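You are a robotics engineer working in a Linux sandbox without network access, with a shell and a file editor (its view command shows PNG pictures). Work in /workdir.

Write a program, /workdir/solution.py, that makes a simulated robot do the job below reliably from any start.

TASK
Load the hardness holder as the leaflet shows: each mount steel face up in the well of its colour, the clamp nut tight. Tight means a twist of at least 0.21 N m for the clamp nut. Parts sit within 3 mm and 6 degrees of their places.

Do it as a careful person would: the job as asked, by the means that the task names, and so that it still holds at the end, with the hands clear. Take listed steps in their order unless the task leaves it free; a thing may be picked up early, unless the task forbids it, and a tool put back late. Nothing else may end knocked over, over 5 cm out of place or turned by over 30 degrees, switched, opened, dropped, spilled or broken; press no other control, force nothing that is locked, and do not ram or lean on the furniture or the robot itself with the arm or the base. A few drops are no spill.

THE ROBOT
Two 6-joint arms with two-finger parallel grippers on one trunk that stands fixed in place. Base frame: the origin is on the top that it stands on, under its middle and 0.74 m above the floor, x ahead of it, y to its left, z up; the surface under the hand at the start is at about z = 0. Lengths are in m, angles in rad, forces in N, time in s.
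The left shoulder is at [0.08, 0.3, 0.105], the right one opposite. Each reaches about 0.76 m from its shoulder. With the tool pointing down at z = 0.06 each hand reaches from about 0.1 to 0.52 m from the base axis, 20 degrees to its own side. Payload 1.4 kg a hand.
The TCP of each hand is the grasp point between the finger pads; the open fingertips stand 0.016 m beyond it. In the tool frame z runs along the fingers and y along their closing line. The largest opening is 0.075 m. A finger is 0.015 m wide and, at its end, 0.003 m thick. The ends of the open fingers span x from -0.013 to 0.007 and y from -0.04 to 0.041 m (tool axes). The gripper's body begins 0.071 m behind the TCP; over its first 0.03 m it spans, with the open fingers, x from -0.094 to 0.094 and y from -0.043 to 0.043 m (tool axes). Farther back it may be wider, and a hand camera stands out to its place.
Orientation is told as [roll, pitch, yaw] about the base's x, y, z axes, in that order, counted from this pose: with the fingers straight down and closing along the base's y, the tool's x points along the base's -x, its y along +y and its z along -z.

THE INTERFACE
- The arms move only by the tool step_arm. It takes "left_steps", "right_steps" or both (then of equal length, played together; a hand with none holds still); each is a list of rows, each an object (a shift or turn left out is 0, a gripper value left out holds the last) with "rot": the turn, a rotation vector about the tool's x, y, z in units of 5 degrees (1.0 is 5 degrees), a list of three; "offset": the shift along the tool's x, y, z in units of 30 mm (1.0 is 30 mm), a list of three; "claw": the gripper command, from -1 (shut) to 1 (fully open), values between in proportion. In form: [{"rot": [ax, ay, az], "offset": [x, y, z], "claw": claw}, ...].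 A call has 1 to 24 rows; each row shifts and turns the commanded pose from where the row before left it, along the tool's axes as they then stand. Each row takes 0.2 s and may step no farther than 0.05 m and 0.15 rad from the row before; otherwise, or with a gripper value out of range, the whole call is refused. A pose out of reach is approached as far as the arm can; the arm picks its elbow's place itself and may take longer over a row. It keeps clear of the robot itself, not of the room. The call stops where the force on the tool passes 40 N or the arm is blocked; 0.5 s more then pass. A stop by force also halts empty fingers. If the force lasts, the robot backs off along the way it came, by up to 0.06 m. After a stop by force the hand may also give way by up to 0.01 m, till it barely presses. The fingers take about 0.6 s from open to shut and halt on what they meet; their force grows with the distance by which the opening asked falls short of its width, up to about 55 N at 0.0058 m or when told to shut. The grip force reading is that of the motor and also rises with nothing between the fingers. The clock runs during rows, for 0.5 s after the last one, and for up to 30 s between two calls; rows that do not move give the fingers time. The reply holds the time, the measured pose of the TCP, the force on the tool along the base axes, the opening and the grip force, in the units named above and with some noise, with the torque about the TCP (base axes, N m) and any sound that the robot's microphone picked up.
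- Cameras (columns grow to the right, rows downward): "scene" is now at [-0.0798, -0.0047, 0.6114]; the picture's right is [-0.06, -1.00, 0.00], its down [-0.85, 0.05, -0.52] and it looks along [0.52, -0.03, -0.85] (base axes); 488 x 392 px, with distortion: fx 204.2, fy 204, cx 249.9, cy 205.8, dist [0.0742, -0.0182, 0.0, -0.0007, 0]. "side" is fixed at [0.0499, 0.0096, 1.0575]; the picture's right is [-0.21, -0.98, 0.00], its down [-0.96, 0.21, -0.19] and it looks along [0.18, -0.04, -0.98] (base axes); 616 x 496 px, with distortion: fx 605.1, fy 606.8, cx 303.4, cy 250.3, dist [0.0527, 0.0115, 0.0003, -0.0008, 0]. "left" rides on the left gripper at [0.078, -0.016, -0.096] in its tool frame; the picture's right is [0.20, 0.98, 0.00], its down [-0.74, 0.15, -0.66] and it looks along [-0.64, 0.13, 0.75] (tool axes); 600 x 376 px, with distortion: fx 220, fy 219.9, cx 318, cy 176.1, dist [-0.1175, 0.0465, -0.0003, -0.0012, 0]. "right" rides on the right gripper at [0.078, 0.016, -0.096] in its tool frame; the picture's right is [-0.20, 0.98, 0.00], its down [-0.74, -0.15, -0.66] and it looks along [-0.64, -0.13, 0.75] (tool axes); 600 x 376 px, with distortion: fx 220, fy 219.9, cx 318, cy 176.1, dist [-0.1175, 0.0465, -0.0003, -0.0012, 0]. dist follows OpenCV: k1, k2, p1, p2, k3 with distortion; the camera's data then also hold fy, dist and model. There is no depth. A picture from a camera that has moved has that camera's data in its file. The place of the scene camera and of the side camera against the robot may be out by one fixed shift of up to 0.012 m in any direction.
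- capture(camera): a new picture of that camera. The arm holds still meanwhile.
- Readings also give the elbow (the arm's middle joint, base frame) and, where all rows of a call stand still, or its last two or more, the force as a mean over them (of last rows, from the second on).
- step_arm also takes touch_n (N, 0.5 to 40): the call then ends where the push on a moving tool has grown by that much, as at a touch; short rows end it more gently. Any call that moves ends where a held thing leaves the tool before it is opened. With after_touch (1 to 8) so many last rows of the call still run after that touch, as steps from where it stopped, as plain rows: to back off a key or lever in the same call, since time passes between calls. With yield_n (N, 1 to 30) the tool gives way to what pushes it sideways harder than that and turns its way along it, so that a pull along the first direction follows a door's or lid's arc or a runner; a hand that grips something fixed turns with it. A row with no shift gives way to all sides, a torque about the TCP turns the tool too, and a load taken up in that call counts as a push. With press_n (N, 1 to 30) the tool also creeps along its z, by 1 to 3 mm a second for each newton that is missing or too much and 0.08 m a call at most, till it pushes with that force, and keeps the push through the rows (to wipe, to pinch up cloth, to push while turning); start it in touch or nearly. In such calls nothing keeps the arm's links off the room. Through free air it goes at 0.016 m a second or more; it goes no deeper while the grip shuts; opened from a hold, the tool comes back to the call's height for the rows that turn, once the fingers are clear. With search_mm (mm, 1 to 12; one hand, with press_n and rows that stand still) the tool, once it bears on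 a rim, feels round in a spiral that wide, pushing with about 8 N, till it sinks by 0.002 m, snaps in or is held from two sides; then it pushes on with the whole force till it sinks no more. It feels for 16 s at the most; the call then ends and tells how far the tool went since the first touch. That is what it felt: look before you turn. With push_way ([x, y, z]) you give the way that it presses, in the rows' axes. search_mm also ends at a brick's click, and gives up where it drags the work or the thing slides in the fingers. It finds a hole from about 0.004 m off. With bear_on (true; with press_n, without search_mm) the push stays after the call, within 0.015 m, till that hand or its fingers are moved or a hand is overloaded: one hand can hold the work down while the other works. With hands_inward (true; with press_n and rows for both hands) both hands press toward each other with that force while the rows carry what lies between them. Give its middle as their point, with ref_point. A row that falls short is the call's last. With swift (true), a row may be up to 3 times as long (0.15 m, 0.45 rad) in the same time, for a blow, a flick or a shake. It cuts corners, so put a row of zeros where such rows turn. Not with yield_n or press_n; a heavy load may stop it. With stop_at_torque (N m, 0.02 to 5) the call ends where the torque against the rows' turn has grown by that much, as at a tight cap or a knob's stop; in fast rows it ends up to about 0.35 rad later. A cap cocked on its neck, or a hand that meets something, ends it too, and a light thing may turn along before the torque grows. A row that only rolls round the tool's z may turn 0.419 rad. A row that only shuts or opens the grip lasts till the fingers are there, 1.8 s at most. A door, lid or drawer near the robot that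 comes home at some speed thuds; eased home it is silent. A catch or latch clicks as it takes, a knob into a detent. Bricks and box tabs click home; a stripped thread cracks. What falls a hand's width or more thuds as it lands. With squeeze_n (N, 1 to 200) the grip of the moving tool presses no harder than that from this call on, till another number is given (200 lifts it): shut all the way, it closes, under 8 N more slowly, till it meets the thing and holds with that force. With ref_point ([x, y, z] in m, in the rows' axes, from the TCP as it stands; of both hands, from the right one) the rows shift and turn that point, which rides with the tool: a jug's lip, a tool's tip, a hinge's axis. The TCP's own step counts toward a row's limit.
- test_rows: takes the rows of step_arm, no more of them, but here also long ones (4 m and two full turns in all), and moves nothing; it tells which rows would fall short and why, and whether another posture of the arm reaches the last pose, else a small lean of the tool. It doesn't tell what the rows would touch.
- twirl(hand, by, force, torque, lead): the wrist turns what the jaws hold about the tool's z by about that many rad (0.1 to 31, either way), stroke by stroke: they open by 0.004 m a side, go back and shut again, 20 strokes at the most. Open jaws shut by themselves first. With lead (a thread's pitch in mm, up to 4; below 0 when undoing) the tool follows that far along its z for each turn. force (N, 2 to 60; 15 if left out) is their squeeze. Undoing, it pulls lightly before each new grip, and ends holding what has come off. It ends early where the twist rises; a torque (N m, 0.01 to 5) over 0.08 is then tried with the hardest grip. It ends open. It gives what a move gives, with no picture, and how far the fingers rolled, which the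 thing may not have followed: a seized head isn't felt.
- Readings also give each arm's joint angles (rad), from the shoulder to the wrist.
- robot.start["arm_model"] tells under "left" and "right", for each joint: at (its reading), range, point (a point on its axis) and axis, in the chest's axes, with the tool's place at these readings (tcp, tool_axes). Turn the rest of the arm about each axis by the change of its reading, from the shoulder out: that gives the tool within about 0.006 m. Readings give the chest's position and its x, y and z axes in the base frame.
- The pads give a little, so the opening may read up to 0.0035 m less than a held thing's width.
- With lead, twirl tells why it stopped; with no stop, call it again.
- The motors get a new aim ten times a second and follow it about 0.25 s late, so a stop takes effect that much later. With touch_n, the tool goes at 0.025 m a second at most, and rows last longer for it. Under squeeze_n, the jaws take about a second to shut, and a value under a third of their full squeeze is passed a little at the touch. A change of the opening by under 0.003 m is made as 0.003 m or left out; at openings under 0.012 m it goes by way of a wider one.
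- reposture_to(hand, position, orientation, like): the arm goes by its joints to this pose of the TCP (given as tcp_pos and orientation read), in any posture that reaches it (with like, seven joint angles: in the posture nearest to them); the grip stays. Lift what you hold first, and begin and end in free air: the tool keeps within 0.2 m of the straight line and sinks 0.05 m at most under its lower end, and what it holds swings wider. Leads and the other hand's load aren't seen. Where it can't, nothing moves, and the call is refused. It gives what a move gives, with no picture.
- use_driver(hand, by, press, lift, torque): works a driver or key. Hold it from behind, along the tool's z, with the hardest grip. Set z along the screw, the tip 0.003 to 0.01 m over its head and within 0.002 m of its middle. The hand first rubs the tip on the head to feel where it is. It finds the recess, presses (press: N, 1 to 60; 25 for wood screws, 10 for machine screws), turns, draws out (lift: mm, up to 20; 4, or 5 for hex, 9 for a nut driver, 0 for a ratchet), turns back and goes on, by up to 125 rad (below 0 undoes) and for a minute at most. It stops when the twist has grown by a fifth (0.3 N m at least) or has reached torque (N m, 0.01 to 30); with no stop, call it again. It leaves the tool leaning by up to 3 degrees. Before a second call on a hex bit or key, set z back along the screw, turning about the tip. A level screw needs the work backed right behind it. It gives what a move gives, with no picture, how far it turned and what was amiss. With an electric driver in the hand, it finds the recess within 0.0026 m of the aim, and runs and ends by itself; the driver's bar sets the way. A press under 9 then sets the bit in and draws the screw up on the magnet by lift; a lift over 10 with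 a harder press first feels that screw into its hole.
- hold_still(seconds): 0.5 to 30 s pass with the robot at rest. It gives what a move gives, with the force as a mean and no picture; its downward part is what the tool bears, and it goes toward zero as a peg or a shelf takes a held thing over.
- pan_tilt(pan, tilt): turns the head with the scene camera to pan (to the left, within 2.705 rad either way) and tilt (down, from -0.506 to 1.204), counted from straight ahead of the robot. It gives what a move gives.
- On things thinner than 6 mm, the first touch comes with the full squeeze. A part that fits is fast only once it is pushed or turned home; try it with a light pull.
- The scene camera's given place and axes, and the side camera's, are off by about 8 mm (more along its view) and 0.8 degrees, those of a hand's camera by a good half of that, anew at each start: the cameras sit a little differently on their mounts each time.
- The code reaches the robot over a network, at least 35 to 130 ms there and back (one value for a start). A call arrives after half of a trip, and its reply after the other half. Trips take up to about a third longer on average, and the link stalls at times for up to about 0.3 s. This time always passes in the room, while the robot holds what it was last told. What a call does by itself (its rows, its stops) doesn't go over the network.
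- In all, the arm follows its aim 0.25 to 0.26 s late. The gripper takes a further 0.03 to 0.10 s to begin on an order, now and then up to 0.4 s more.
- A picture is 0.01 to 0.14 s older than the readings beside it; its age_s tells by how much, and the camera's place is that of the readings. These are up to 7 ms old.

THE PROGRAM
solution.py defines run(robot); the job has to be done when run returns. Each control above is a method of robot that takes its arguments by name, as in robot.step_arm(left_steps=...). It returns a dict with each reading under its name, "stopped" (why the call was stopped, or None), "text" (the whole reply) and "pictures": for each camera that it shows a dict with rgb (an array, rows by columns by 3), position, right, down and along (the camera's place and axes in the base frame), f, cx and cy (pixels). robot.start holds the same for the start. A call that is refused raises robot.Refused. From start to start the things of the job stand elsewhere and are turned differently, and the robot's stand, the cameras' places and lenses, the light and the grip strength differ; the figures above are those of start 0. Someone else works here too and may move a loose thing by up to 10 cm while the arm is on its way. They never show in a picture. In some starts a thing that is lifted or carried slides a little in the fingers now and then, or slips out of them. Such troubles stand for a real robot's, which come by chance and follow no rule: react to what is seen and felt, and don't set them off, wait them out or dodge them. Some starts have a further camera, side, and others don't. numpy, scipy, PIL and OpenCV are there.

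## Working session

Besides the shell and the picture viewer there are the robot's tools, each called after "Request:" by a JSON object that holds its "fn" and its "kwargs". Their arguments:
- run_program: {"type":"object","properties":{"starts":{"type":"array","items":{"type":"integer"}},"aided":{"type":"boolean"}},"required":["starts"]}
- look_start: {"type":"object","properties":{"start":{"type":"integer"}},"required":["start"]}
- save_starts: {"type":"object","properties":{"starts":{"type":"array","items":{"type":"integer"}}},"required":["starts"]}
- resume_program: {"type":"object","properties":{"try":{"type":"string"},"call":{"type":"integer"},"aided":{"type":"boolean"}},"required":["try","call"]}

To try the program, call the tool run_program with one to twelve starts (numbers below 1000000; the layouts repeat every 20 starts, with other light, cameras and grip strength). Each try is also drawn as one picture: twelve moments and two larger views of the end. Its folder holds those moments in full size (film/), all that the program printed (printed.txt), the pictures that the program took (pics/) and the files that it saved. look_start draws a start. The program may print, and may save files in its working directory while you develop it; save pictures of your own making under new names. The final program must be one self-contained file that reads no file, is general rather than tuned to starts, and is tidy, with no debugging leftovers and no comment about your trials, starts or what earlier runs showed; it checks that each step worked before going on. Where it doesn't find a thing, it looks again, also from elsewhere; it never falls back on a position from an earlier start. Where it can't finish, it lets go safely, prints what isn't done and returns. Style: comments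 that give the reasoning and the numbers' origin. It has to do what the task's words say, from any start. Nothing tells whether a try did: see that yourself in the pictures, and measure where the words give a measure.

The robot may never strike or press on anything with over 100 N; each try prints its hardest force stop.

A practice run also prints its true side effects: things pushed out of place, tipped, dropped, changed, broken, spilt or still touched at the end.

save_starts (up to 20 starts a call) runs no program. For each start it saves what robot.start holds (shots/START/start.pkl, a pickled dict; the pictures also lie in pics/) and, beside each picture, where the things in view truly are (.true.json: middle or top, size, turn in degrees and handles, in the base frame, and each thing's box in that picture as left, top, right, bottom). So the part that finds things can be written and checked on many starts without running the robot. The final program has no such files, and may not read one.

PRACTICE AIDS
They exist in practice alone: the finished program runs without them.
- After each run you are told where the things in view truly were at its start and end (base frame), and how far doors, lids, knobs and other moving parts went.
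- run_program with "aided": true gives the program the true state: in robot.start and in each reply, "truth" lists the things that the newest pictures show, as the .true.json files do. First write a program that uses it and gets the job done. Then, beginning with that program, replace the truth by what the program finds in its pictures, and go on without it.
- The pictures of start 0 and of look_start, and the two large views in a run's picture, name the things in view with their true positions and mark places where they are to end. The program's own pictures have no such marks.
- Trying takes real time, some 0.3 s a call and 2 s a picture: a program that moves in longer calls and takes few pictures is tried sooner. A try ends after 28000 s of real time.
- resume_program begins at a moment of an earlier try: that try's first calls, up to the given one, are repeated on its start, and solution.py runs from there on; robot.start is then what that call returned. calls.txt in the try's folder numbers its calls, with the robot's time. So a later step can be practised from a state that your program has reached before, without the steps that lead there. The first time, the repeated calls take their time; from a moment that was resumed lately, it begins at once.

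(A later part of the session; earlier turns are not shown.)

```bash
cd /workdir && cat src/g_plan.py src/h_job.py src/w_run.py
```

```text
# ------------------------------------------------------------------------------------------------
# Choosing where to look from, how to grip and where to set down
# ------------------------------------------------------------------------------------------------

# How far below a part's top it is pinched. The fingertips reach 5 mm further, and have to stay
# above the plate when the part is in its seat.
PINCH_DEPTH = {'mount': .004, 'pin': .007, 'cover': .006, 'washer': 0., 'nut': .005}
# A part that is let go on its rim falls flat if it leans less than atan(width / height), which is
# 56 degrees for a mount and 19 for a pin. These limits (rad) keep well inside that.
SAFE_LEAN = {'mount': .6, 'pin': .15, 'cover': .08, 'washer': .3, 'nut': .5}
# How far a part may still be over its resting place when it is let go. The fingertips reach
# further down than the thin washer, so they touch first.
LAST_DROP = {'mount': .002, 'pin': .002, 'cover': .002, 'washer': .005, 'nut': .002}
YAWS = np.radians(np.arange(0, 360, 15))
BOSS_FLATS = np.arange(len(YAWS)) % 3 == 0      # the cover's boss is an octagon
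PITCHES = np.radians(np.arange(-40, 49, 8))
# A pitched hand has less of the part in its pads, and sees less well how it holds it.
PITCH_COST = 5
# Tool axes with a level closing line, by pitch and yaw.
ATTITUDES = turn(2, YAWS) @ turn(1, PITCHES)[:, None] @ DOWN
HOVER = .03
RELAY_COST = 2.5        # what one more pick and place is worth, against awkward poses
STROKE_STEP = .12       # rad; a row of step_arm may turn by 0.15


def shortfall(value, least, enough):
    """A cost that is 0 from `enough` on, 1 at `least`, and infinite below that."""
    return np.where(value < least, np.inf, (np.maximum(enough - value, 0) / (enough - least)) ** 2)


def pose_costs(arm, p, R, gap, but):
    """How awkward tool poses are, for the joints and for what stands around."""
    q, margin = arm.solve(p, R)
    cost = 2 * shortfall(np.minimum(margin, arm.solve(p + HOVER * UP, R)[1]), .03, .25)
    fine = np.isfinite(cost)
    if fine.any():
        (fingers, rest), clutter = arm.clearances(q[fine], gap, but)
        # The robot's own body is known only to 12 mm; the robot itself has the last word on that.
        cost[fine] += (3 * shortfall(fingers, .0005, .008) + 2 * shortfall(rest, .003, .025)
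                       + 5 * shortfall(arm.own_clearance(q[fine]), -.012, .03))
        # Cloth that gets between the fingers is carried off; the hand's body only dents it.
        cost[fine] += (30 * shortfall(np.maximum(clutter[0], -.06), -.06, .03)
                       + 12 * shortfall(np.maximum(clutter[1], -.1), -.1, .01))
    return cost + 4 * behind_clutter(p + HOVER * UP + R @ arm.camera_place, p + R @ PINCH)


def aiming_costs(arm, R):
    """A slanting tool is less sure in place, and a camera that is nearly level cannot aim it."""
    sight = R @ unit(PINCH - arm.camera_place)
    return PITCH_COST * tilt(R @ DOWN) ** 2 + 6 * shortfall(-sight[..., 2], .2, .6)


def viewpoint(arm, target, distance, wanted=-UP, tried=()):
    """Cost, posture and line of sight for a look at the target, as near the wanted way as can be.

    Lines of sight that were tried before are avoided.
    """
    yaw, pitch, aside, scale = (grid.ravel() for grid in np.meshgrid(
        YAWS, np.radians(range(-30, 31, 10)), (-.5, 0, .5), (.8, 1, 1.2)))
    R = turn(2, yaw) @ turn(1, pitch) @ DOWN
    # These rays are drawn well above the fingertips in the picture.
    ray = apply(R @ arm.camera_axes, unit(np.c_[aside, 0 * aside - .4, 0 * aside + 1]))
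    p = target - distance * scale[:, None] * ray - R @ arm.camera_place
    q, margin = arm.solve(p, R)
    cost = (shortfall(margin, 0, .1) + 6 * (1 - ray @ wanted) + .3 * np.abs(q - arm.q).max(1)
            + np.abs(aside) + 2 * np.abs(scale - 1) + shortfall(p[:, 2], .07, .08)
            + 2 * behind_clutter(p + R @ arm.camera_place, target))
    for way in tried:
        cost += 3 * shortfall(np.linalg.norm(ray - way, axis=1), 0, .6)
    likely = cost.argsort()[:400]
    room, clutter = arm.clearances(q[likely], WIDEST, [arm.held])
    room = np.min([*room, arm.own_clearance(q[likely])], 0)
    cost = cost[likely] + shortfall(room, .02, .04) + shortfall(np.min(clutter, 0), 0, .02)
    best = likely[cost.argmin()]
    return cost.min(), q[best], ray[best]


def opening(part):
    return 2 * part.radius + (.02 if part.kind == 'pin' else .014)


def grip_pose(world, part, p, R, yaw, pitch):
    """Tool poses that close squarely across a part's axis, about along the level line at `yaw`."""
    closing = turn(2, yaw)[..., 1]
    closing = unit(closing - (closing @ R[:, 2])[..., None] * R[:, 2])
    up = unit(UP - closing[..., 2:] * closing)
    tool = np.stack([np.cross(closing, up), closing, up], -1) @ turn(1, pitch) @ DOWN
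    # Near the top of a standing part, near the +z end of a lying pin, else in the middle.
    end = (abs(R[2, 2]) > .5 or part.kind == 'pin') * (1 if R[2, 2] > -.5 else -1)
    place = p + end * R[:, 2] * (part.height / 2 - PINCH_DEPTH[part.kind]) - tool @ PINCH
    # On a low part the pinch moves up a little, so that the fingertips clear the ground. Of the
    # washer's 4 mm, they cannot spare more than 0.5.
    tips = gripper_points(opening(part))[0]
    tips = place[..., None, :] + tips[tips[:, 2] > 0] @ transposed(tool)
    spare = .0005 if part.kind == 'washer' else .0015
    under = np.maximum(ground(tips), np.minimum(world.surface(tips, [part]), p[2] - part.rise(R)))
    lack = np.clip(spare - (tips[..., 2] - under).min(-1), 0, .004)
    return place + lack[..., None] * UP, tool


def grips(arm, part, yaws=None, pitches=PITCHES):
    """The ways to take a part where it is: cost, yaw, pitch, and the part's pose in the tool."""
    p, R = part.p, part.R
    if yaws is None and part.kind == 'cover':
        yaws = YAWS[BOSS_FLATS] + spin(R)
    elif yaws is None:
        yaws = (YAWS if abs(R[2, 2]) > .5 else YAWS[::12]) + np.arctan2(R[1, 2], R[0, 2])
    yaw, pitch = (grid.ravel() for grid in np.meshgrid(yaws, pitches))
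    place, tool = grip_pose(arm.world, part, p, R, yaw, pitch)
    cost = (pose_costs(arm, place, tool, opening(part), [part]) + PITCH_COST * pitch ** 2
            + shortfall(-np.abs(tool[:, 2, 1]), -.45, 0))
    for move in part.failed:
        if move.arm is arm:
            cost += 2 * np.exp(-(wrap(yaw - move.yaw) / .4) ** 2 - ((pitch - move.pitch) / .3) ** 2)
    order = cost.argsort()[:np.isfinite(cost).sum()]
    back = transposed(tool[order])
    return cost[order], yaw[order], pitch[order], apply(back, p - place[order]), back @ R


def standing_costs(arm, part, p, gap):
    """Costs, by pitch and yaw, of having the hand on the part while it stands upright at p."""
    place, tool = grip_pose(arm.world, part, p, np.eye(3), *np.meshgrid(YAWS, PITCHES))
    return pose_costs(arm, place, tool, gap, [part]) + PITCH_COST * PITCHES[:, None] ** 2


class Seat:
    """Where a part belongs: its middle, and the turns that it may have there.

    Its underside meets the seat at the height `rim`, and ends at the height `floor`.
    """

    def __init__(self, part, xy, floor, rim, yaws=YAWS):
        self.p = np.array([xy[0], xy[1], floor + part.height / 2])
        self.floor, self.rim, self.yaws = floor, rim, np.array(yaws)


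class Move:
    """One pick and place: the arm, the grip's yaw and pitch, and the part's pose at the end."""

    def __init__(self, cost=np.inf, arm=None, yaw=0., pitch=0., p=None, R=None, final=False):
        self.cost, self.arm, self.yaw, self.pitch = cost, arm, yaw, pitch
        self.p, self.R, self.final = p, R, final


def cheapest(moves):
    return min(moves, key=lambda move: move.cost, default=Move())


def direct_move(arm, part, ways, seat):
    """The best of these grips for taking the part straight to its seat."""
    cost, yaw, pitch, held_p, held_R = ways
    R = turn(2, seat.yaws)
    tool = R @ transposed(held_R)[:, None]
    place = seat.p + LAST_DROP[part.kind] * UP - apply(tool, held_p[:, None])
    cost = cost[:, None] + aiming_costs(arm, tool)
    over = place + (seat.rim - seat.floor) * UP
    cost = cost + 2 * shortfall(arm.solve(over, tool)[1], .03, .15)
    # Only the likeliest are worth the test for clearance.
    likely = np.unravel_index(cost.ravel().argsort()[:min(np.isfinite(cost).sum(), 400)], cost.shape)
    if not len(likely[0]):
        return Move()
    cost = cost[likely] + pose_costs(arm, place[likely], tool[likely], 2 * part.radius + .006, [part])
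    grip, end = (index[cost.argmin()] for index in likely)
    return Move(cost.min(), arm, yaw[grip], pitch[grip], seat.p, R[end], True)


class Relays:
    """Free spots on the board for setting a part down, and the cost of going on from each."""

    def __init__(self, world, arms, part, seat):
        self.part, width = part, part.solids[0][1]
        spots = np.mgrid[-.055:.14:.035, -.29:.3:.03, 0:1].reshape(3, -1).T + BOARD[4] * UP
        room = np.min([np.linalg.norm((spots - centre)[:, :2], axis=1) - radius
                       for centre, _, radius, _ in world.cylinders([part])], 0)
        spots = spots[(room > width + .018) & inside(BOARD, spots, -min(width + .015, .06))
                      & ~inside(PLATE, spots, width + .008)]
        self.spots = spots[np.abs(spots[:, 1]).argsort()[:40]]
        self.standing = {arm: np.array([standing_costs(arm, part, spot + part.height / 2 * UP,
                                                       opening(part)) for spot in self.spots])
                         .reshape(-1, *ATTITUDES.shape[:2]) for arm in arms}
        # From a standing part, by its turn: the hand keeps its pitch and its yaw on the part.
        self.upright = np.full((len(self.spots), len(YAWS)), np.inf)
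        for arm in arms if seat else ():
            there = (standing_costs(arm, part, seat.p + LAST_DROP[part.kind] * UP,
                                    2 * part.radius + .006)
                     + aiming_costs(arm, ATTITUDES))
            if part.kind == 'cover':
                there[:, ~BOSS_FLATS] = np.inf
            there = np.min([np.roll(there, -step, 1) for step in yaw_steps(seat.yaws)], 0)
            self.upright = np.minimum(self.upright, np.stack(
                [(self.standing[arm] + np.roll(there, step, 1)).min((1, 2))
                 for step in range(len(YAWS))], 1))
        if not seat:
            self.upright[:] = 0
        # From a lying part, by where its top points: the hand has to come leaning over that end.
        best = np.min(list(self.standing.values()), 0)
        self.lying = 2 * RELAY_COST + 5 + np.minimum(
            best[:, -3:].min(1), np.roll(best[:, :2].min(1), len(YAWS) // 2, 1))

    def move(self, arm, ways):
        """The best of these grips for a move to one of the spots, counting what is then left."""
        part, (cost, yaw, pitch, held_p, held_R) = self.part, (values[:120] for values in ways)
        R = ATTITUDES @ held_R[:, None, None]
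        lean, safe = tilt(R), SAFE_LEAN[part.kind]
        heading = yaw_steps(np.arctan2(R[..., 1, 2], R[..., 0, 2]))
        onward = self.upright[:, yaw_steps(spin(R))] + 5 * shortfall(-lean, -safe, 0) ** 2
        if part.kind in ('mount', 'pin'):       # on its side a mount is steady within 33 degrees
            onward = np.minimum(onward, self.lying[:, heading]
                                + 3 * shortfall(-np.abs(lean - np.pi / 2), -.4, 0))
        total = RELAY_COST + cost[:, None, None] + self.standing[arm][:, None] + onward
        likely = total.ravel().argsort()[:min(np.isfinite(total).sum(), 60)]
        if not len(likely):
            return Move()
        spot, grip, *attitude = np.unravel_index(likely, total.shape)
        tool, R = ATTITUDES[tuple(attitude)], R[(grip, *attitude)]
        p = self.spots[spot] + part.rise(R)[:, None] * UP
        # The table was for an upright part held as usual; this is the pose as it will truly be.
        total = total.ravel()[likely] + np.maximum(0, pose_costs(
            arm, p + LAST_DROP[part.kind] * UP - apply(tool, held_p[grip]), tool, opening(part),
            [part])
            - self.standing[arm][(spot, *attitude)])
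        best = total.argmin()
        return Move(total[best], arm, yaw[grip[best]], pitch[grip[best]], p[best], R[best])


def yaw_steps(angles):
    return np.round(angles / YAWS[1]).astype(int) % len(YAWS)


def plan(world, arms, part, seat, ways):
    """The best next move for a part, given each arm's ways to grip it. No seat: just aside."""
    ways = {arm: way for arm, way in ways.items() if len(way[0])}
    moves = [direct_move(arm, part, way, seat) for arm, way in ways.items()
             if seat and (part.kind != 'mount' or part.steel == 'seen') and not part.ill_held]
    if ways and cheapest(moves).cost > RELAY_COST + min(way[0][0] for way in ways.values()) + 1:
        relays = Relays(world, arms, part, seat)
        moves += [relays.move(arm, way) for arm, way in ways.items()]
    return cheapest(moves)


def stroke_yaws(arm, p):
    """The yaws, clockwise, through which the upright hand can turn about this point."""
    yaws = -STROKE_STEP * np.arange(-25, 26) - arm.solve(p, DOWN)[0][5]
    q, margin = arm.solve(p + np.zeros((len(yaws), 3)), turn(2, yaws) @ DOWN)
    fine = (margin > .005) & (arm.own_clearance(q) > .02)
    runs = [[yaw for yaw, _ in run] for ok, run
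            in itertools.groupby(zip(yaws, fine), key=lambda entry: entry[1]) if ok]
    return np.array(max(runs, key=len, default=[]))


# ------------------------------------------------------------------------------------------------
# The job
# ------------------------------------------------------------------------------------------------

SQUEEZE = 45            # N; the parts are solid, and this keeps them from swivelling at a touch
PLAY = .0008            # how well a part is aimed: the seats have 0.5 mm of room, and chamfers
THREAD_START = STUD[3] - .004       # the stud's tip is plain, so the nut drops on this far
THREAD_PITCH = .0015
NUT_OPENING = .05       # passes the nut's corners, 35.5 mm across, with 7 mm to spare
# The task asks for 0.21 N m. The reading holds up to 0.09 of friction and scatters by 0.04.
TIGHT = .42


class GiveUp(Exception):
    """A step cannot be carried on; the message says why."""


class Job:
    def __init__(self, robot):
        self.robot, self.world, self.arms, self.arm = robot, World(), [], None
        self.tight = False

    def run(self):
        world = self.world
        self.set_up()
        self.search(world.parts, whole=True)
        # The leaflet has all the bolts' heads towards the robot.
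        mounts = {part: Seat(part, WELLS[part.colour], FLOOR, PLATE[4], [0.])
                  for part in world.mounts}
        pins = {part: Seat(part, hole, FLOOR, PLATE[4]) for part, hole in zip(world.pins, PIN_HOLES)}
        self.load(mounts)
        for _ in range(2):
            if self.review(mounts):
                break
            self.load(mounts)
< truncated lines 286-588 >
...ng the open fingers down round a part, measuring it again at every step."""
        world, arm = self.world, self.arm

        def target(back):
            p, R = grip_pose(world, part, part.p, part.R, move.yaw, move.pitch)
            return p + back * unit(UP - R[2, 1] * R[:, 1]), R

        def measure(parts):
            view = arm.look()
            if part.cross_sighted:
                return
            fit, part.quality = track(view, world, part), 0.
            observe(view, world, [other for other in parts if other is not part or not fit])
            if fit:
                adopt(view, part, fit.p, fit.R)
                part.quality, part.doubts = 1., 0
            note('  pick', part, arm, part.p is not None and target(0))  #D
            if part.p is None or not part.quality:
                part.doubts += 1
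                raise Interrupted('the part is not where it was')

        # The aim will lie about 12 mm under the tool, and it is the aim that the robot judges.
        arm.travel(arm.solve(*target(.035))[0], gap=opening(part),
                   beyond=[arm.solve(*target(-.012))[0]])
        before = part.p
        measure(self.near(part.p))
        now = plan(world, self.arms, part, seat, {arm: grips(arm, part, [move.yaw], [move.pitch])})
        if now.cost > move.cost + 2.5 or np.linalg.norm(part.p - before) > .02:
            raise Interrupted('things are not as they were seen before')
        for back, allowed in ((.017, [.004, .003, .004]), (0, [.002, .003, .0015])):
            for _ in range(3):
                arm.glide(*target(back), stride=.015)
                measure([part])
                p, R = arm.pose()
                miss = (np.abs((p - target(back)[0]) @ R) / allowed).max()
                if miss < 1:
                    break
            if miss > 2.5:
                arm.in_step = False
                raise Interrupted('something holds the hand back')

    def take(self, part):
        """Shut the fingers on a part, lift it, and see how it sits in them."""
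        arm = self.arm
        arm.set_fingers(0, squeeze_n=SQUEEZE)
        arm.send([{}] * 2)
        p, R = arm.pose()
        note('  shut %.1f' % (arm.gap * 1e3))  #D
        # The pads give, so the reading is up to 3.5 mm short of the width.
        if not -.0055 < arm.gap - 2 * part.radius < .002:
            nothing_there = arm.gap < .004 and (len(part.failed) > 1 or part.cross_sighted)
            self.let_go(opening(part))
            part.quality = 0.
            if nothing_there:
                self.world.dismiss(part, part.p)
            raise Interrupted('the fingers did not close on the part')
        arm.held, arm.taken_at, part.cross_sighted = part, None, False
        arm.grip = R.T @ (part.p - p) * [1, 0, 1], R.T @ part.R
        self.feel()
        arm.glide(p + .03 * UP, R, stride=.015)
        self.feel()
        # Pinched by its very edge, it would swivel at the first touch.
        reach = abs((arm.grip[0] - PINCH) @ arm.grip[1][:, 2])
        part.ill_held = reach > part.height / 2 + .001 + .002 * (part.kind == 'washer')
        part.failed, part.confirmed = [], True

    def feel(self):
        """Take a picture, and measure both the arm and the part that it holds."""
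        arm = self.arm
        measure_grip(arm.look(), arm)
        note('  feel', arm.held, arm)  #D

    # -- putting down --

    def let_go(self, gap):
        """Open the fingers, and draw them up clear of the part."""
        arm = self.arm
        arm.held = None
        arm.set_fingers(gap)
        p, R = arm.pose()
        arm.glide(p + .04 * unit(UP - R[2, 1] * R[:, 1]), R, stride=.015, free=False)

    def free_hand(self):
        """Set down what is held: on a free spot, or failing that on whatever is under it."""
        part = self.arm and self.arm.held
        for _ in range(3):
            if part and self.arm.held:
                with contextlib.suppress(Interrupted, GiveUp):
                    self.put(part, None)
                self.recover()
        if part and self.arm.held:
            self.sink(part, part.p[2] - part.height / 2 - self.world.drop(part), .003)
            self.let_go(opening(part))
            part.forget()

    def put(self, part, seat):
        """Put the held part in its seat if this grip allows, else down on the board."""
        arm = self.arm
        ways = (np.zeros(1), np.zeros(1), np.zeros(1), arm.grip[0][None], arm.grip[1][None])
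        move = plan(self.world, self.arms, part, seat, {arm: ways})
        note('put', part, move)  #D
        if np.isinf(move.cost):
            raise GiveUp(f'there is nowhere to put the {part.name}')
        if move.final:
            self.insert(part, seat, move)
        else:
            self.set_down(part, move)

    def holding_at(self, p, R):
        """The tool's pose that puts the held part in this one."""
        place, axes = self.arm.grip
        return p - R @ axes.T @ place, R @ axes.T

    def set_down(self, part, move):
        arm, world = self.arm, self.world
        arm.travel(arm.solve(*self.holding_at(move.p + .025 * UP, move.R))[0],
                   beyond=[arm.solve(*self.holding_at(move.p - .012 * UP, move.R))[0]])
        view = arm.look()
        measure_grip(view, arm)
        observe(view, world, self.near(move.p))
        if any(np.linalg.norm((centre - move.p)[:2]) < radius + part.solids[0][1] + .008
               for centre, _, radius, _ in world.cylinders([part])):
            raise Interrupted('the spot is no longer free')
        arm.glide(*self.holding_at(move.p + .006 * UP, move.R), stride=.015)
        self.feel()
        # Aiming 3 mm too low makes sure of the touch and presses with some 3 N.
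        p, R = arm.pose()
        arm.glide(p - (part.p[2] - part.rise(part.R) - BOARD[4] + .003) * UP, R, stride=.006,
                  free=False)
        if tilt(part.R) < 1:
            part.R = turn(2, spin(part.R))
        else:
            part.R = rotation(np.cross(part.R[:, 2], unit(part.R[:, 2] * [1, 1, 0]))) @ part.R
        part.p = np.r_[part.p[:2], BOARD[4] + part.rise(part.R)]
        part.quality, part.ill_held = 0., False
        self.let_go(opening(part))
        observe(arm.look(), world, [part])
        note('  set down', part)  #D

    def line_up(self, part, seat, R, first):
        """Bring the held part to 1.5 mm over its seat's rim. Gives how far it is off the middle.

        A joint that reverses stops some mm off, but one that keeps its way stops where it did the
        step before. So all six come in from one side in even steps, which teach their lags.
        """
        arm = self.arm

        def posture(steps):
            p, tool = self.holding_at(seat.p + (seat.rim - seat.floor + .0015) * UP, R)
            q = arm.solve(p, tool)[0]
            step = q - arm.solve(p + .005 * UP, tool)[0]
            step = np.where(np.abs(step) > .004, step, np.copysign(.004, np.round(step, 3) + 1e-6))
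            return np.clip(q - steps * step + BACKLASH * np.sign(step), JOINT_LOW, JOINT_HIGH)

        if first:
            arm.travel(posture(5.5), posture(3), beyond=[arm.solve(
                *self.holding_at(seat.p - .012 * UP, R))[0]])
            self.feel()
        else:
            arm.follow([posture(3.5)], stride=.015)
        for steps in (2, 1, 0):
            arm.follow([posture(steps)], stride=.015)
            if steps < 2:
                self.feel()
        return np.linalg.norm((part.p - part.height / 2 * part.R[:, 2] - seat.p)[:2])

    def sink(self, part, level, beyond):
        """Lower the held part straight down till its underside should be at this level.

        The aim goes `beyond` it, and the arm gives 1 N for each mm. Tells how far it falls short.
        """
        arm = self.arm
        p, R = arm.pose()
        arm.glide(p - (part.p[2] - part.height / 2 - level + beyond) * UP, R, stride=.008,
                  free=False)
        self.feel()
        return part.p[2] - part.height / 2 - level

    def enter(self, part, seat, move):
        """Line the held part up, and feel that it goes over the rim. False if it will not."""
        depth, stuck = min(seat.rim - seat.floor, .006), 0
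        for attempt in range(8):
            miss = self.line_up(part, seat, move.R, attempt == 0)
            note('  lined up %.1f' % (miss * 1e3), 'yaw %.1f' % np.degrees(wrap(spin(part.R) - spin(move.R))))  #D
            if miss < PLAY * (1 + .4 * attempt):
                if self.sink(part, seat.rim - depth, .007 - depth) < depth / 2:
                    return True
                note('  STUCK')  #D
                stuck += 1
                if stuck > 2:
                    break
            elif attempt == 3:
                self.arm.in_step = False
                self.recover()
        return False

    def insert(self, part, seat, move):
        """Enter the held part, lower it home, let go and look."""
        entered = self.enter(part, seat, move)
        if entered and part.kind == 'cover':
            self.find_pins(part, seat, move)
        if not entered or self.sink(part, seat.floor, .003) > .004:
            part.ill_held = True        # so it is set down and taken afresh
            raise Interrupted('the part does not go in')
        self.let_go(2 * part.radius + .007)
        self.check(part, seat.p, self.arm.look())

    def find_pins(self, cover, seat, move):
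        """Turn the cover, which is on the stud by now, till its holes go over the guide pins."""
        arm = self.arm
        self.sink(cover, FLOOR + self.world.pins[0].height + .002, 0)
        for twist in (0, .02, -.02, .04, -.04):
            p, R = arm.pose()
            error = wrap(spin(move.R) - spin(cover.R))
            note('  cover yaw %.2f' % np.degrees(error))  #D
            # 0.008 rad is the holes' 0.5 mm of room, out at the pins.
            if twist or abs(error) > .008:
                arm.glide(p, turn(2, error + twist) @ R, free=False)
            if self.sink(cover, seat.floor + .008, .001) < .003:
                return
            note('  STUCK on pins')  #D
        raise Interrupted('the cover does not go over the pins')

    # -- the nut --

    def screw_down(self, nut, home):
        """Put the nut on and run it down, by strokes of the wrist, till it is tight at `home`."""
        seat = Seat(nut, (0, 0), THREAD_START, STUD[3])
        before, heights = np.inf, []
        # It is given up when 8 strokes have not brought it down by a third of a turn.
        while len(heights) < 9 or min(heights[-8:]) < min(heights[:-8]) - THREAD_PITCH / 3:
            self.load({nut: seat})
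            heights.append(nut.p[2])
            try:
                yaws = self.reach_nut(nut)
                # The nut's height reads 0.2 mm too high.
                left = (nut.p[2] - home - .0002) / THREAD_PITCH * 2 * np.pi
                note('STATE', nut, self.arm, 'left %.1f' % left, self.arm.pose()[0] * 1e3)  #D
                sinking, before = nut.p[2] < before - .0002, nut.p[2]
                if left > 1.5 and sinking:
                    # Under so light a grip the fingers slip over the corners at 0.2 N m.
                    self.arm.set_fingers(0, squeeze_n=12)
                    self.arm.send([{}] * 3)
                    self.arm.follow(self.on_nut(nut, yaws[:int(left / STROKE_STEP)])[1:],
                                    free=False, rest=0)
                elif self.tighten(len(yaws) * STROKE_STEP):
                    self.let_go(NUT_OPENING)
                    self.check(nut, home * UP, self.arm.look())
                    self.tight = nut.seated
                    if not self.tight:
                        raise GiveUp('the clamp nut has gone stiff before it was home')
                    return
                self.arm.set_fingers(NUT_OPENING)
            except Interrupted as why:
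                note('INTERRUPTED', why)  #D
                with contextlib.suppress(Interrupted):
                    self.arm.set_fingers(NUT_OPENING)
                self.recover()
        raise GiveUp('the clamp nut does not go down')

    def on_nut(self, nut, yaws, lift=0.):
        """The postures of a stroke: the pads are on the nut's flats, and follow its thread."""
        rise = lift + .003 + PINCH[2] - THREAD_PITCH * (yaws[0] - yaws) / (2 * np.pi)
        return self.arm.solve(nut.p + rise[:, None] * UP, turn(2, yaws) @ DOWN)[0]

    def reach_nut(self, nut):
        """Bring the open fingers round the nut, turned back for a stroke. Gives that stroke's yaws."""
        strokes = {arm: stroke_yaws(arm, nut.p + PINCH) for arm in self.arms}
        self.use(max(strokes, key=lambda arm: len(strokes[arm]) + 6 * (arm is self.arm)))
        arm, yaws = self.arm, strokes[self.arm]
        if len(yaws) < 4:
            raise GiveUp('neither hand can turn the clamp nut')
        if np.linalg.norm(arm.pose()[0] - nut.p - PINCH) < .012:
            q = self.on_nut(nut, yaws, -.001)       # the last stroke has lowered it by so much
            arm.follow(q[np.abs(q[:, 5] - arm.q[5]).argmin()::-1])
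        else:
            arm.travel(self.on_nut(nut, yaws, .03)[0], gap=NUT_OPENING,
                       beyond=self.on_nut(nut, yaws, -.012)[:1])
            for lift in (.015, 0):
                arm.look()
                arm.follow(self.on_nut(nut, yaws, lift)[:1], stride=.015)
        fit = refit(arm.look(), self.world, nut, (nut.p * UP, np.eye(3)),
                    np.diag([.001, .001, .002]), [])
        note('  nut %.2f' % fit.support, fit.p * 1e3)  #D
        if fit.support < .5:
            self.let_go(NUT_OPENING)
            self.check(nut, nut.p * UP, arm.look())
            raise Interrupted('the nut is not where it was')
        nut.p = fit.p
        return yaws

    def tighten(self, stroke):
        """Turn the nut by small steps in a hard grip. False if the stroke ends before it is tight."""
        arm = self.arm
        arm.set_fingers(0, squeeze_n=50)
        arm.send([{}] * 3)
        if arm.gap < 2 * .0165 - .0055:
            raise Interrupted('the fingers did not close on the nut')
        turned, twists = 0, [0, 0]
        # Once it is home the twist grows by 1 N m for each rad.
        while min(twists[-2:]) < TIGHT:
            step = .06 if twists[-1] < .22 else .03
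            turned += step
            if turned > min(stroke, 2.):
                return False
            arm.roll(step)
            twists.append(arm.torque[2])
        note('  twists', np.array(twists) * 100)  #D
        return True


def run(robot):
    job = Job(robot)
    try:
        job.run()
    except (GiveUp, Interrupted, robot.Refused) as why:
        print(f'Stopped: {why}.')
    with contextlib.suppress(robot.Refused):
        job.leave()
    undone = [f'the {part.name} is not in its place' for part in job.world.loose()]
    undone += ['the clamp nut is not tight'] * (not job.tight)
    print('Not done: ' + '; '.join(undone) + '.' if undone else 'The holder is loaded and tight.')
```

```bash
cd /workdir && sed -n 28,345p src/h_job.py
```

```text
        mounts = {part: Seat(part, WELLS[part.colour], FLOOR, PLATE[4], [0.])
                  for part in world.mounts}
        pins = {part: Seat(part, hole, FLOOR, PLATE[4]) for part, hole in zip(world.pins, PIN_HOLES)}
        self.load(mounts)
        for _ in range(2):
            if self.review(mounts):
                break
            self.load(mounts)
        self.load(pins)
        floor = COVER_SEAT
        for part, yaws in ((world.cover, [0, np.pi]), (world.washer, YAWS)):
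            self.load({part: Seat(part, (0, 0), floor, STUD[3], yaws)})
            floor += part.height
        self.screw_down(world.nut, floor + world.nut.height / 2)

    def leave(self):
        """Set down whatever is still held, and draw the hand clear."""
        for _ in range(4):
            try:
                self.free_hand()
                return self.park()
            except Interrupted:
                self.recover()

    # -- the arms take turns --

    def set_up(self):
        picture = self.robot.start['pictures']['scene']
        for pan, head_tilt in ((0, 1.), (-.3, .9), (.3, .9), (0, 1.2), (None, None)):
            found = locate_holder(picture)
            if found:
                break
            if pan is None:
                raise GiveUp('the holder was not found')
            self.robot.pan_tilt(pan=pan, tilt=head_tilt)
            picture = self.robot.capture(camera='scene')['pictures']['scene']
        for hand in ('right', 'left'):
            arm = Arm(self.robot, hand, self.world, *found)
            arm.calibrate_camera(self.robot.start['pictures'][hand])
            p, R = arm.pose()
            arm.glide(p + [-.02, 0, .05], R)
            self.arms.append(arm)

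    def park(self):
        """Swing the working arm out and up, where it is out of the other's way and view."""
        if self.arm:
            self.arm.travel(np.array([.5 * self.arm.side, .1, -.1, -.25, 0, 0]))
        self.arm = None

    def use(self, arm):
        if self.arm is not arm:
            self.park()
            arm.resync()
        self.arm, tried = arm, []
        while not arm.anchored:
            cost, posture, ray = viewpoint(arm, np.array([0, .02 * arm.side, PLATE[4]]), .26,
                                           tried=tried)
            if len(tried) > 4 or np.isinf(cost):
                raise GiveUp(f'the {arm.hand} hand camera does not find the holder')
            tried.append(ray)
            arm.travel(posture)
            arm.look()

    def recover(self):
        """After a stop: draw back upwards, and make sure of the commanded pose again."""
        arm = self.arm
        if arm and not arm.in_step:
            with contextlib.suppress(Interrupted):
                p, R = arm.pose()
                arm.glide(p + .03 * UP, R, free=False)
            arm.resync()

    # -- looking --

    def look_at(self, target, distance, wanted=-UP, tried=None):
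        """A picture of the target from the hand that is best placed, or None if there is none."""
        tried = [] if tried is None else tried
        choices = [viewpoint(arm, target, distance, wanted, tried) + (arm,) for arm in self.arms]
        cost, posture, ray, arm = min(choices, key=lambda c: c[0] + .8 * (c[3] is not self.arm))
        if np.isinf(cost):
            return None
        tried.append(ray)
        try:
            self.use(arm)
            arm.travel(posture, gap=WIDEST)
        except Interrupted:
            self.recover()
            return None
        return arm.look()

    def search(self, wanted, whole=False):
        """Look over the bench till these parts are found, outwards from where one was last seen.

        The `whole` search covers the board and its surroundings first in any case, from the left.
        """
        world, sightings = self.world, []
        spots = np.mgrid[-.16:.161:.04, -.42:.421:.04, 0:1].reshape(3, -1).T
        spots[:, 2] = ground(spots) + .01
        usual = np.abs(spots[:, 1] - .02) < .37
        order = (np.abs(spots[:, 1]) + (spots[:, 1] < -.03) + 2 * ~usual if whole
                 else np.linalg.norm(spots - wanted[0].last_seen, axis=1))
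        tried = []
        for least in (.5, .35):
            unseen = np.ones(len(spots), bool)
            while unseen.any():
                if not (whole and (unseen & usual).any()):
                    assign(world, sightings, least if whole else .6)
                    if all(part.p is not None for part in wanted):
                        return
                first = np.flatnonzero(unseen)[order[unseen].argmin()]
                near = unseen & (np.linalg.norm(spots - spots[first], axis=1) < .13)
                unseen[first] = False
                view = self.look_at(spots[near].mean(0), .26, tried=list(tried))
                if view:
                    sightings += observe(view, world, world.loose())
                    ray = spots - view.p
                    unseen &= ~(view.shows(circle([0, 0, 0], .018, 4)[:, None, :3] + spots).all(0)
                                & (np.linalg.norm(ray, axis=1) < .36) & (unit(ray)[:, 2] < -.68)
                                & ~behind_plate(view.p, spots) & ~behind_clutter(view.p, spots))
                    note('search', [p.name for p in world.missing()])  #D
            assign(world, sightings, least)
            if all(part.p is not None for part in wanted):
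                return
            # The second round looks on a slant, which brings other glare and other shadows.
            tried, whole = [-UP], False

    def seek(self, part):
        """Look for a lost part: where it was last, on the holder and the cover, then everywhere."""
        world = self.world
        for spot in (part.last_seen, np.zeros(3), world.cover.p):
            if spot is not None and self.seek_at(part, np.r_[spot[:2], ground(spot)]):
                return
        self.search([part])
        if part.p is None:
            raise GiveUp(f'the {part.name} was not found')

    def seek_at(self, part, spot):
        """Look for a part from three sides of a spot. True if it was found."""
        world, tried, views = self.world, [], []
        for _ in range(3):
            view = self.look_at(spot, .21, tried=tried)
            if view:
                views += [view] * bool(view.trusted)
                # It is known to be about, so a poorer likeness will do.
                assign(world, [fit for fit in observe(view, world, world.loose())
                               if fit.like == (part.kind, part.colour)
                               and np.linalg.norm(fit.p - spot) < .12], .45)
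                note('seek', part)  #D
            if part.p is not None:
                return True
        fit = len(views) > 1 and part is not world.cover and cross_sight(views, world, part)
        note('cross', fit and (fit.p * 1e3, fit.score).__repr__())  #D
        # Bare wells and windows score up to 0.19.
        if fit and fit.score > .2:
            for view in views:
                adopt(view, part, fit.p, fit.R)
            part.cross_sighted, part.quality, part.steel = True, 1., part.steel or 'inferred'
        return part.p is not None

    def inspect(self, part):
        """Look closely at a part, from several sides if need be, till its steel face is known."""
        tried, votes = [], 0
        for attempt in range(5):
            axis = part.R[:, 2] * (-1) ** attempt
            wanted = -unit(UP + axis) if abs(axis[2]) < .5 else -axis * np.sign(axis[2])
            view = self.look_at(part.p, .17 + 1.6 * part.solids[0][1], wanted, tried)
            if view:
                part.quality, before, confirmed = 0., part.p, part.confirmed
                observe(view, self.world, self.near(part.p))
                note('inspect', part)  #D
                if part.p is None:
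                    return None if confirmed else self.world.dismiss(part, before)
                if part.quality and (part.kind != 'mount' or part.steel == 'seen'):
                    return
                R = facing(view, part.p, part.R)
                marks = part.quality and face_marks(view, part, part.p, R)
                if marks and marks[0] < .2:
                    votes -= np.sign(R[:, 2] @ part.R[:, 2])
                # Two looks at a plain end, and none at the other, put the steel on that other.
                if abs(votes) > 1:
                    break
        if not part.confirmed:
            self.world.dismiss(part, part.p)
        elif votes:
            part.R, part.steel = part.R if votes > 0 else part.R @ DOWN, 'inferred'

    def near(self, p):
        return [part for part in self.world.loose() if part is not self.arm.held
                and part.p is not None and np.linalg.norm(part.p - p) < part.solids[0][1] + .09]

    def check(self, part, place, view):
        """See whether a part sits at its place, in this picture or two more; if not, it is lost."""
        tried = []
        for attempt in range(3):
            if attempt:
                slant = unit((place - self.arms[attempt - 1].foot) * [1, 1, 0])
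                view = self.look_at(place, .17 + part.solids[0][1], unit(slant - 1.5 * UP), tried)
            if view:
                R = np.eye(3) if part.p is None else turn(2, spin(part.R))
                fit = refit(view, self.world, part, (place, R),
                            np.diag([.0007, .0007, .0005]), [0, 0, .02 * (part.kind == 'cover')])
                note('  check %.2f %d' % (fit.support, fit.used), (fit.p - place) * 1e3)  #D
                if fit.support > .55 and np.linalg.norm(fit.p - place) < .002:
                    adopt(view, part, fit.p, fit.R)
                    part.seated = True
                    note('SEATED', part)  #D
                    return
        part.forget()

    def review(self, mounts):
        """Whether all the mounts are right. One whose steel is askew or unseen is set again."""
        tried = []
        views = list(filter(None, (self.look_at(PLATE[4] * UP, .19, tried=tried) for _ in range(3))))
        for part, seat in mounts.items():
            self.check(part, seat.p, views[0] if views else None)
            if part.seated:
                marks = [face_marks(view, part, part.p, part.R) for view in views]
                turns = [spin(mark[2]) for mark in marks if mark and mark[0] > .4]
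                note('review', part, np.degrees(turns))  #D
                if turns:
                    part.R = turn(2, np.median(wrap(np.r_[turns, spin(part.R)] - turns[0])) + turns[0])
                else:
                    part.steel = None
                # The task allows 6 degrees, and the reading is good to about 1.
                part.seated = bool(turns) and abs(spin(part.R)) < np.radians(4)
        return all(part.seated for part in mounts)

    # -- one part after another --

    def load(self, seats):
        """Seat these parts, each time the one that is easiest to get hold of."""
        def awkwardness(part):
            costs = [-1] if part.p is None else [cost for arm in self.arms
                                                 for cost in grips(arm, part)[0][:1]]
            return failures[part], min(costs, default=np.inf)

        failures = dict.fromkeys(seats, 0)
        while not all(part.seated for part in seats):
            part = min((part for part in seats if not part.seated), key=awkwardness)
            try:
                self.bring(part, seats[part])
            except GiveUp as why:
                note('GAVE UP', why)  #D
                failures[part] += 1
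                if failures[part] > 2:
                    raise why
                self.start_afresh(part)

    def start_afresh(self, part):
        """Before another go at a part: drop what was held against it, and clear a neighbour away."""
        with contextlib.suppress(Interrupted, GiveUp):
            self.free_hand()
            self.world.mirages.clear()
            for arm in self.arms:
                arm.barred.clear()
            if part.p is not None:
                part.quality *= part.cross_sighted
                room = {other: np.linalg.norm(other.p - part.p) - other.solids[0][1] - part.radius
                        for other in self.world.loose() if other.p is not None and other is not part}
                # An open finger and its clearance take up 3 cm.
                if room and min(room.values()) < .03:
                    self.bring(min(room, key=room.get), None)
        self.recover()

    def bring(self, part, seat):
        """Move a part to its seat by whatever steps that takes; with no seat, out of the way."""
        for _ in range(24):
            try:
                if self.arm and self.arm.held is part:
                    self.put(part, seat)
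                    if part.seated or not seat:
                        return
                elif self.arm and self.arm.held:
                    self.free_hand()
                elif part.p is None:
                    if seat and seat.rim == STUD[3] and np.linalg.norm(part.last_seen[:2]) < .02:
                        self.check(part, seat.p, None)      # it may have dropped onto the stud
                    if part.seated:
                        return
                    self.seek(part)
                elif part.doubts or not part.quality or (part.kind == 'mount' and not part.steel):
                    self.inspect(part)
                    part.quality, part.doubts = part.quality or 1., 0
                    part.steel = part.steel or (part.p is not None and 'inferred')
                else:
                    self.pick(part, seat)
            except Interrupted as why:
                note('INTERRUPTED', why)  #D
                self.recover()
        raise GiveUp(f'the {part.name} would not go to its place')

    # -- taking hold --

    def pick(self, part, seat):
        move = plan(self.world, self.arms, part, seat, {arm: grips(arm, part) for arm in self.arms})
        note('plan', part, move)  #D
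        if np.isinf(move.cost):
            raise GiveUp(f'there is no way to take the {part.name}')
        try:
            self.use(move.arm)
            self.reach(part, seat, move)
            self.take(part)
        except Interrupted:
            part.failed.append(move)
            if part.cross_sighted and (not part.quality or len(part.failed) > 2):
                part.forget()
            raise

    def reach(self, part, seat, move):
        """Bring the open fingers down round a part, measuring it again at every step."""
        world, arm = self.world, self.arm

        def target(back):
            p, R = grip_pose(world, part, part.p, part.R, move.yaw, move.pitch)
            return p + back * unit(UP - R[2, 1] * R[:, 1]), R

        def measure(parts):
```

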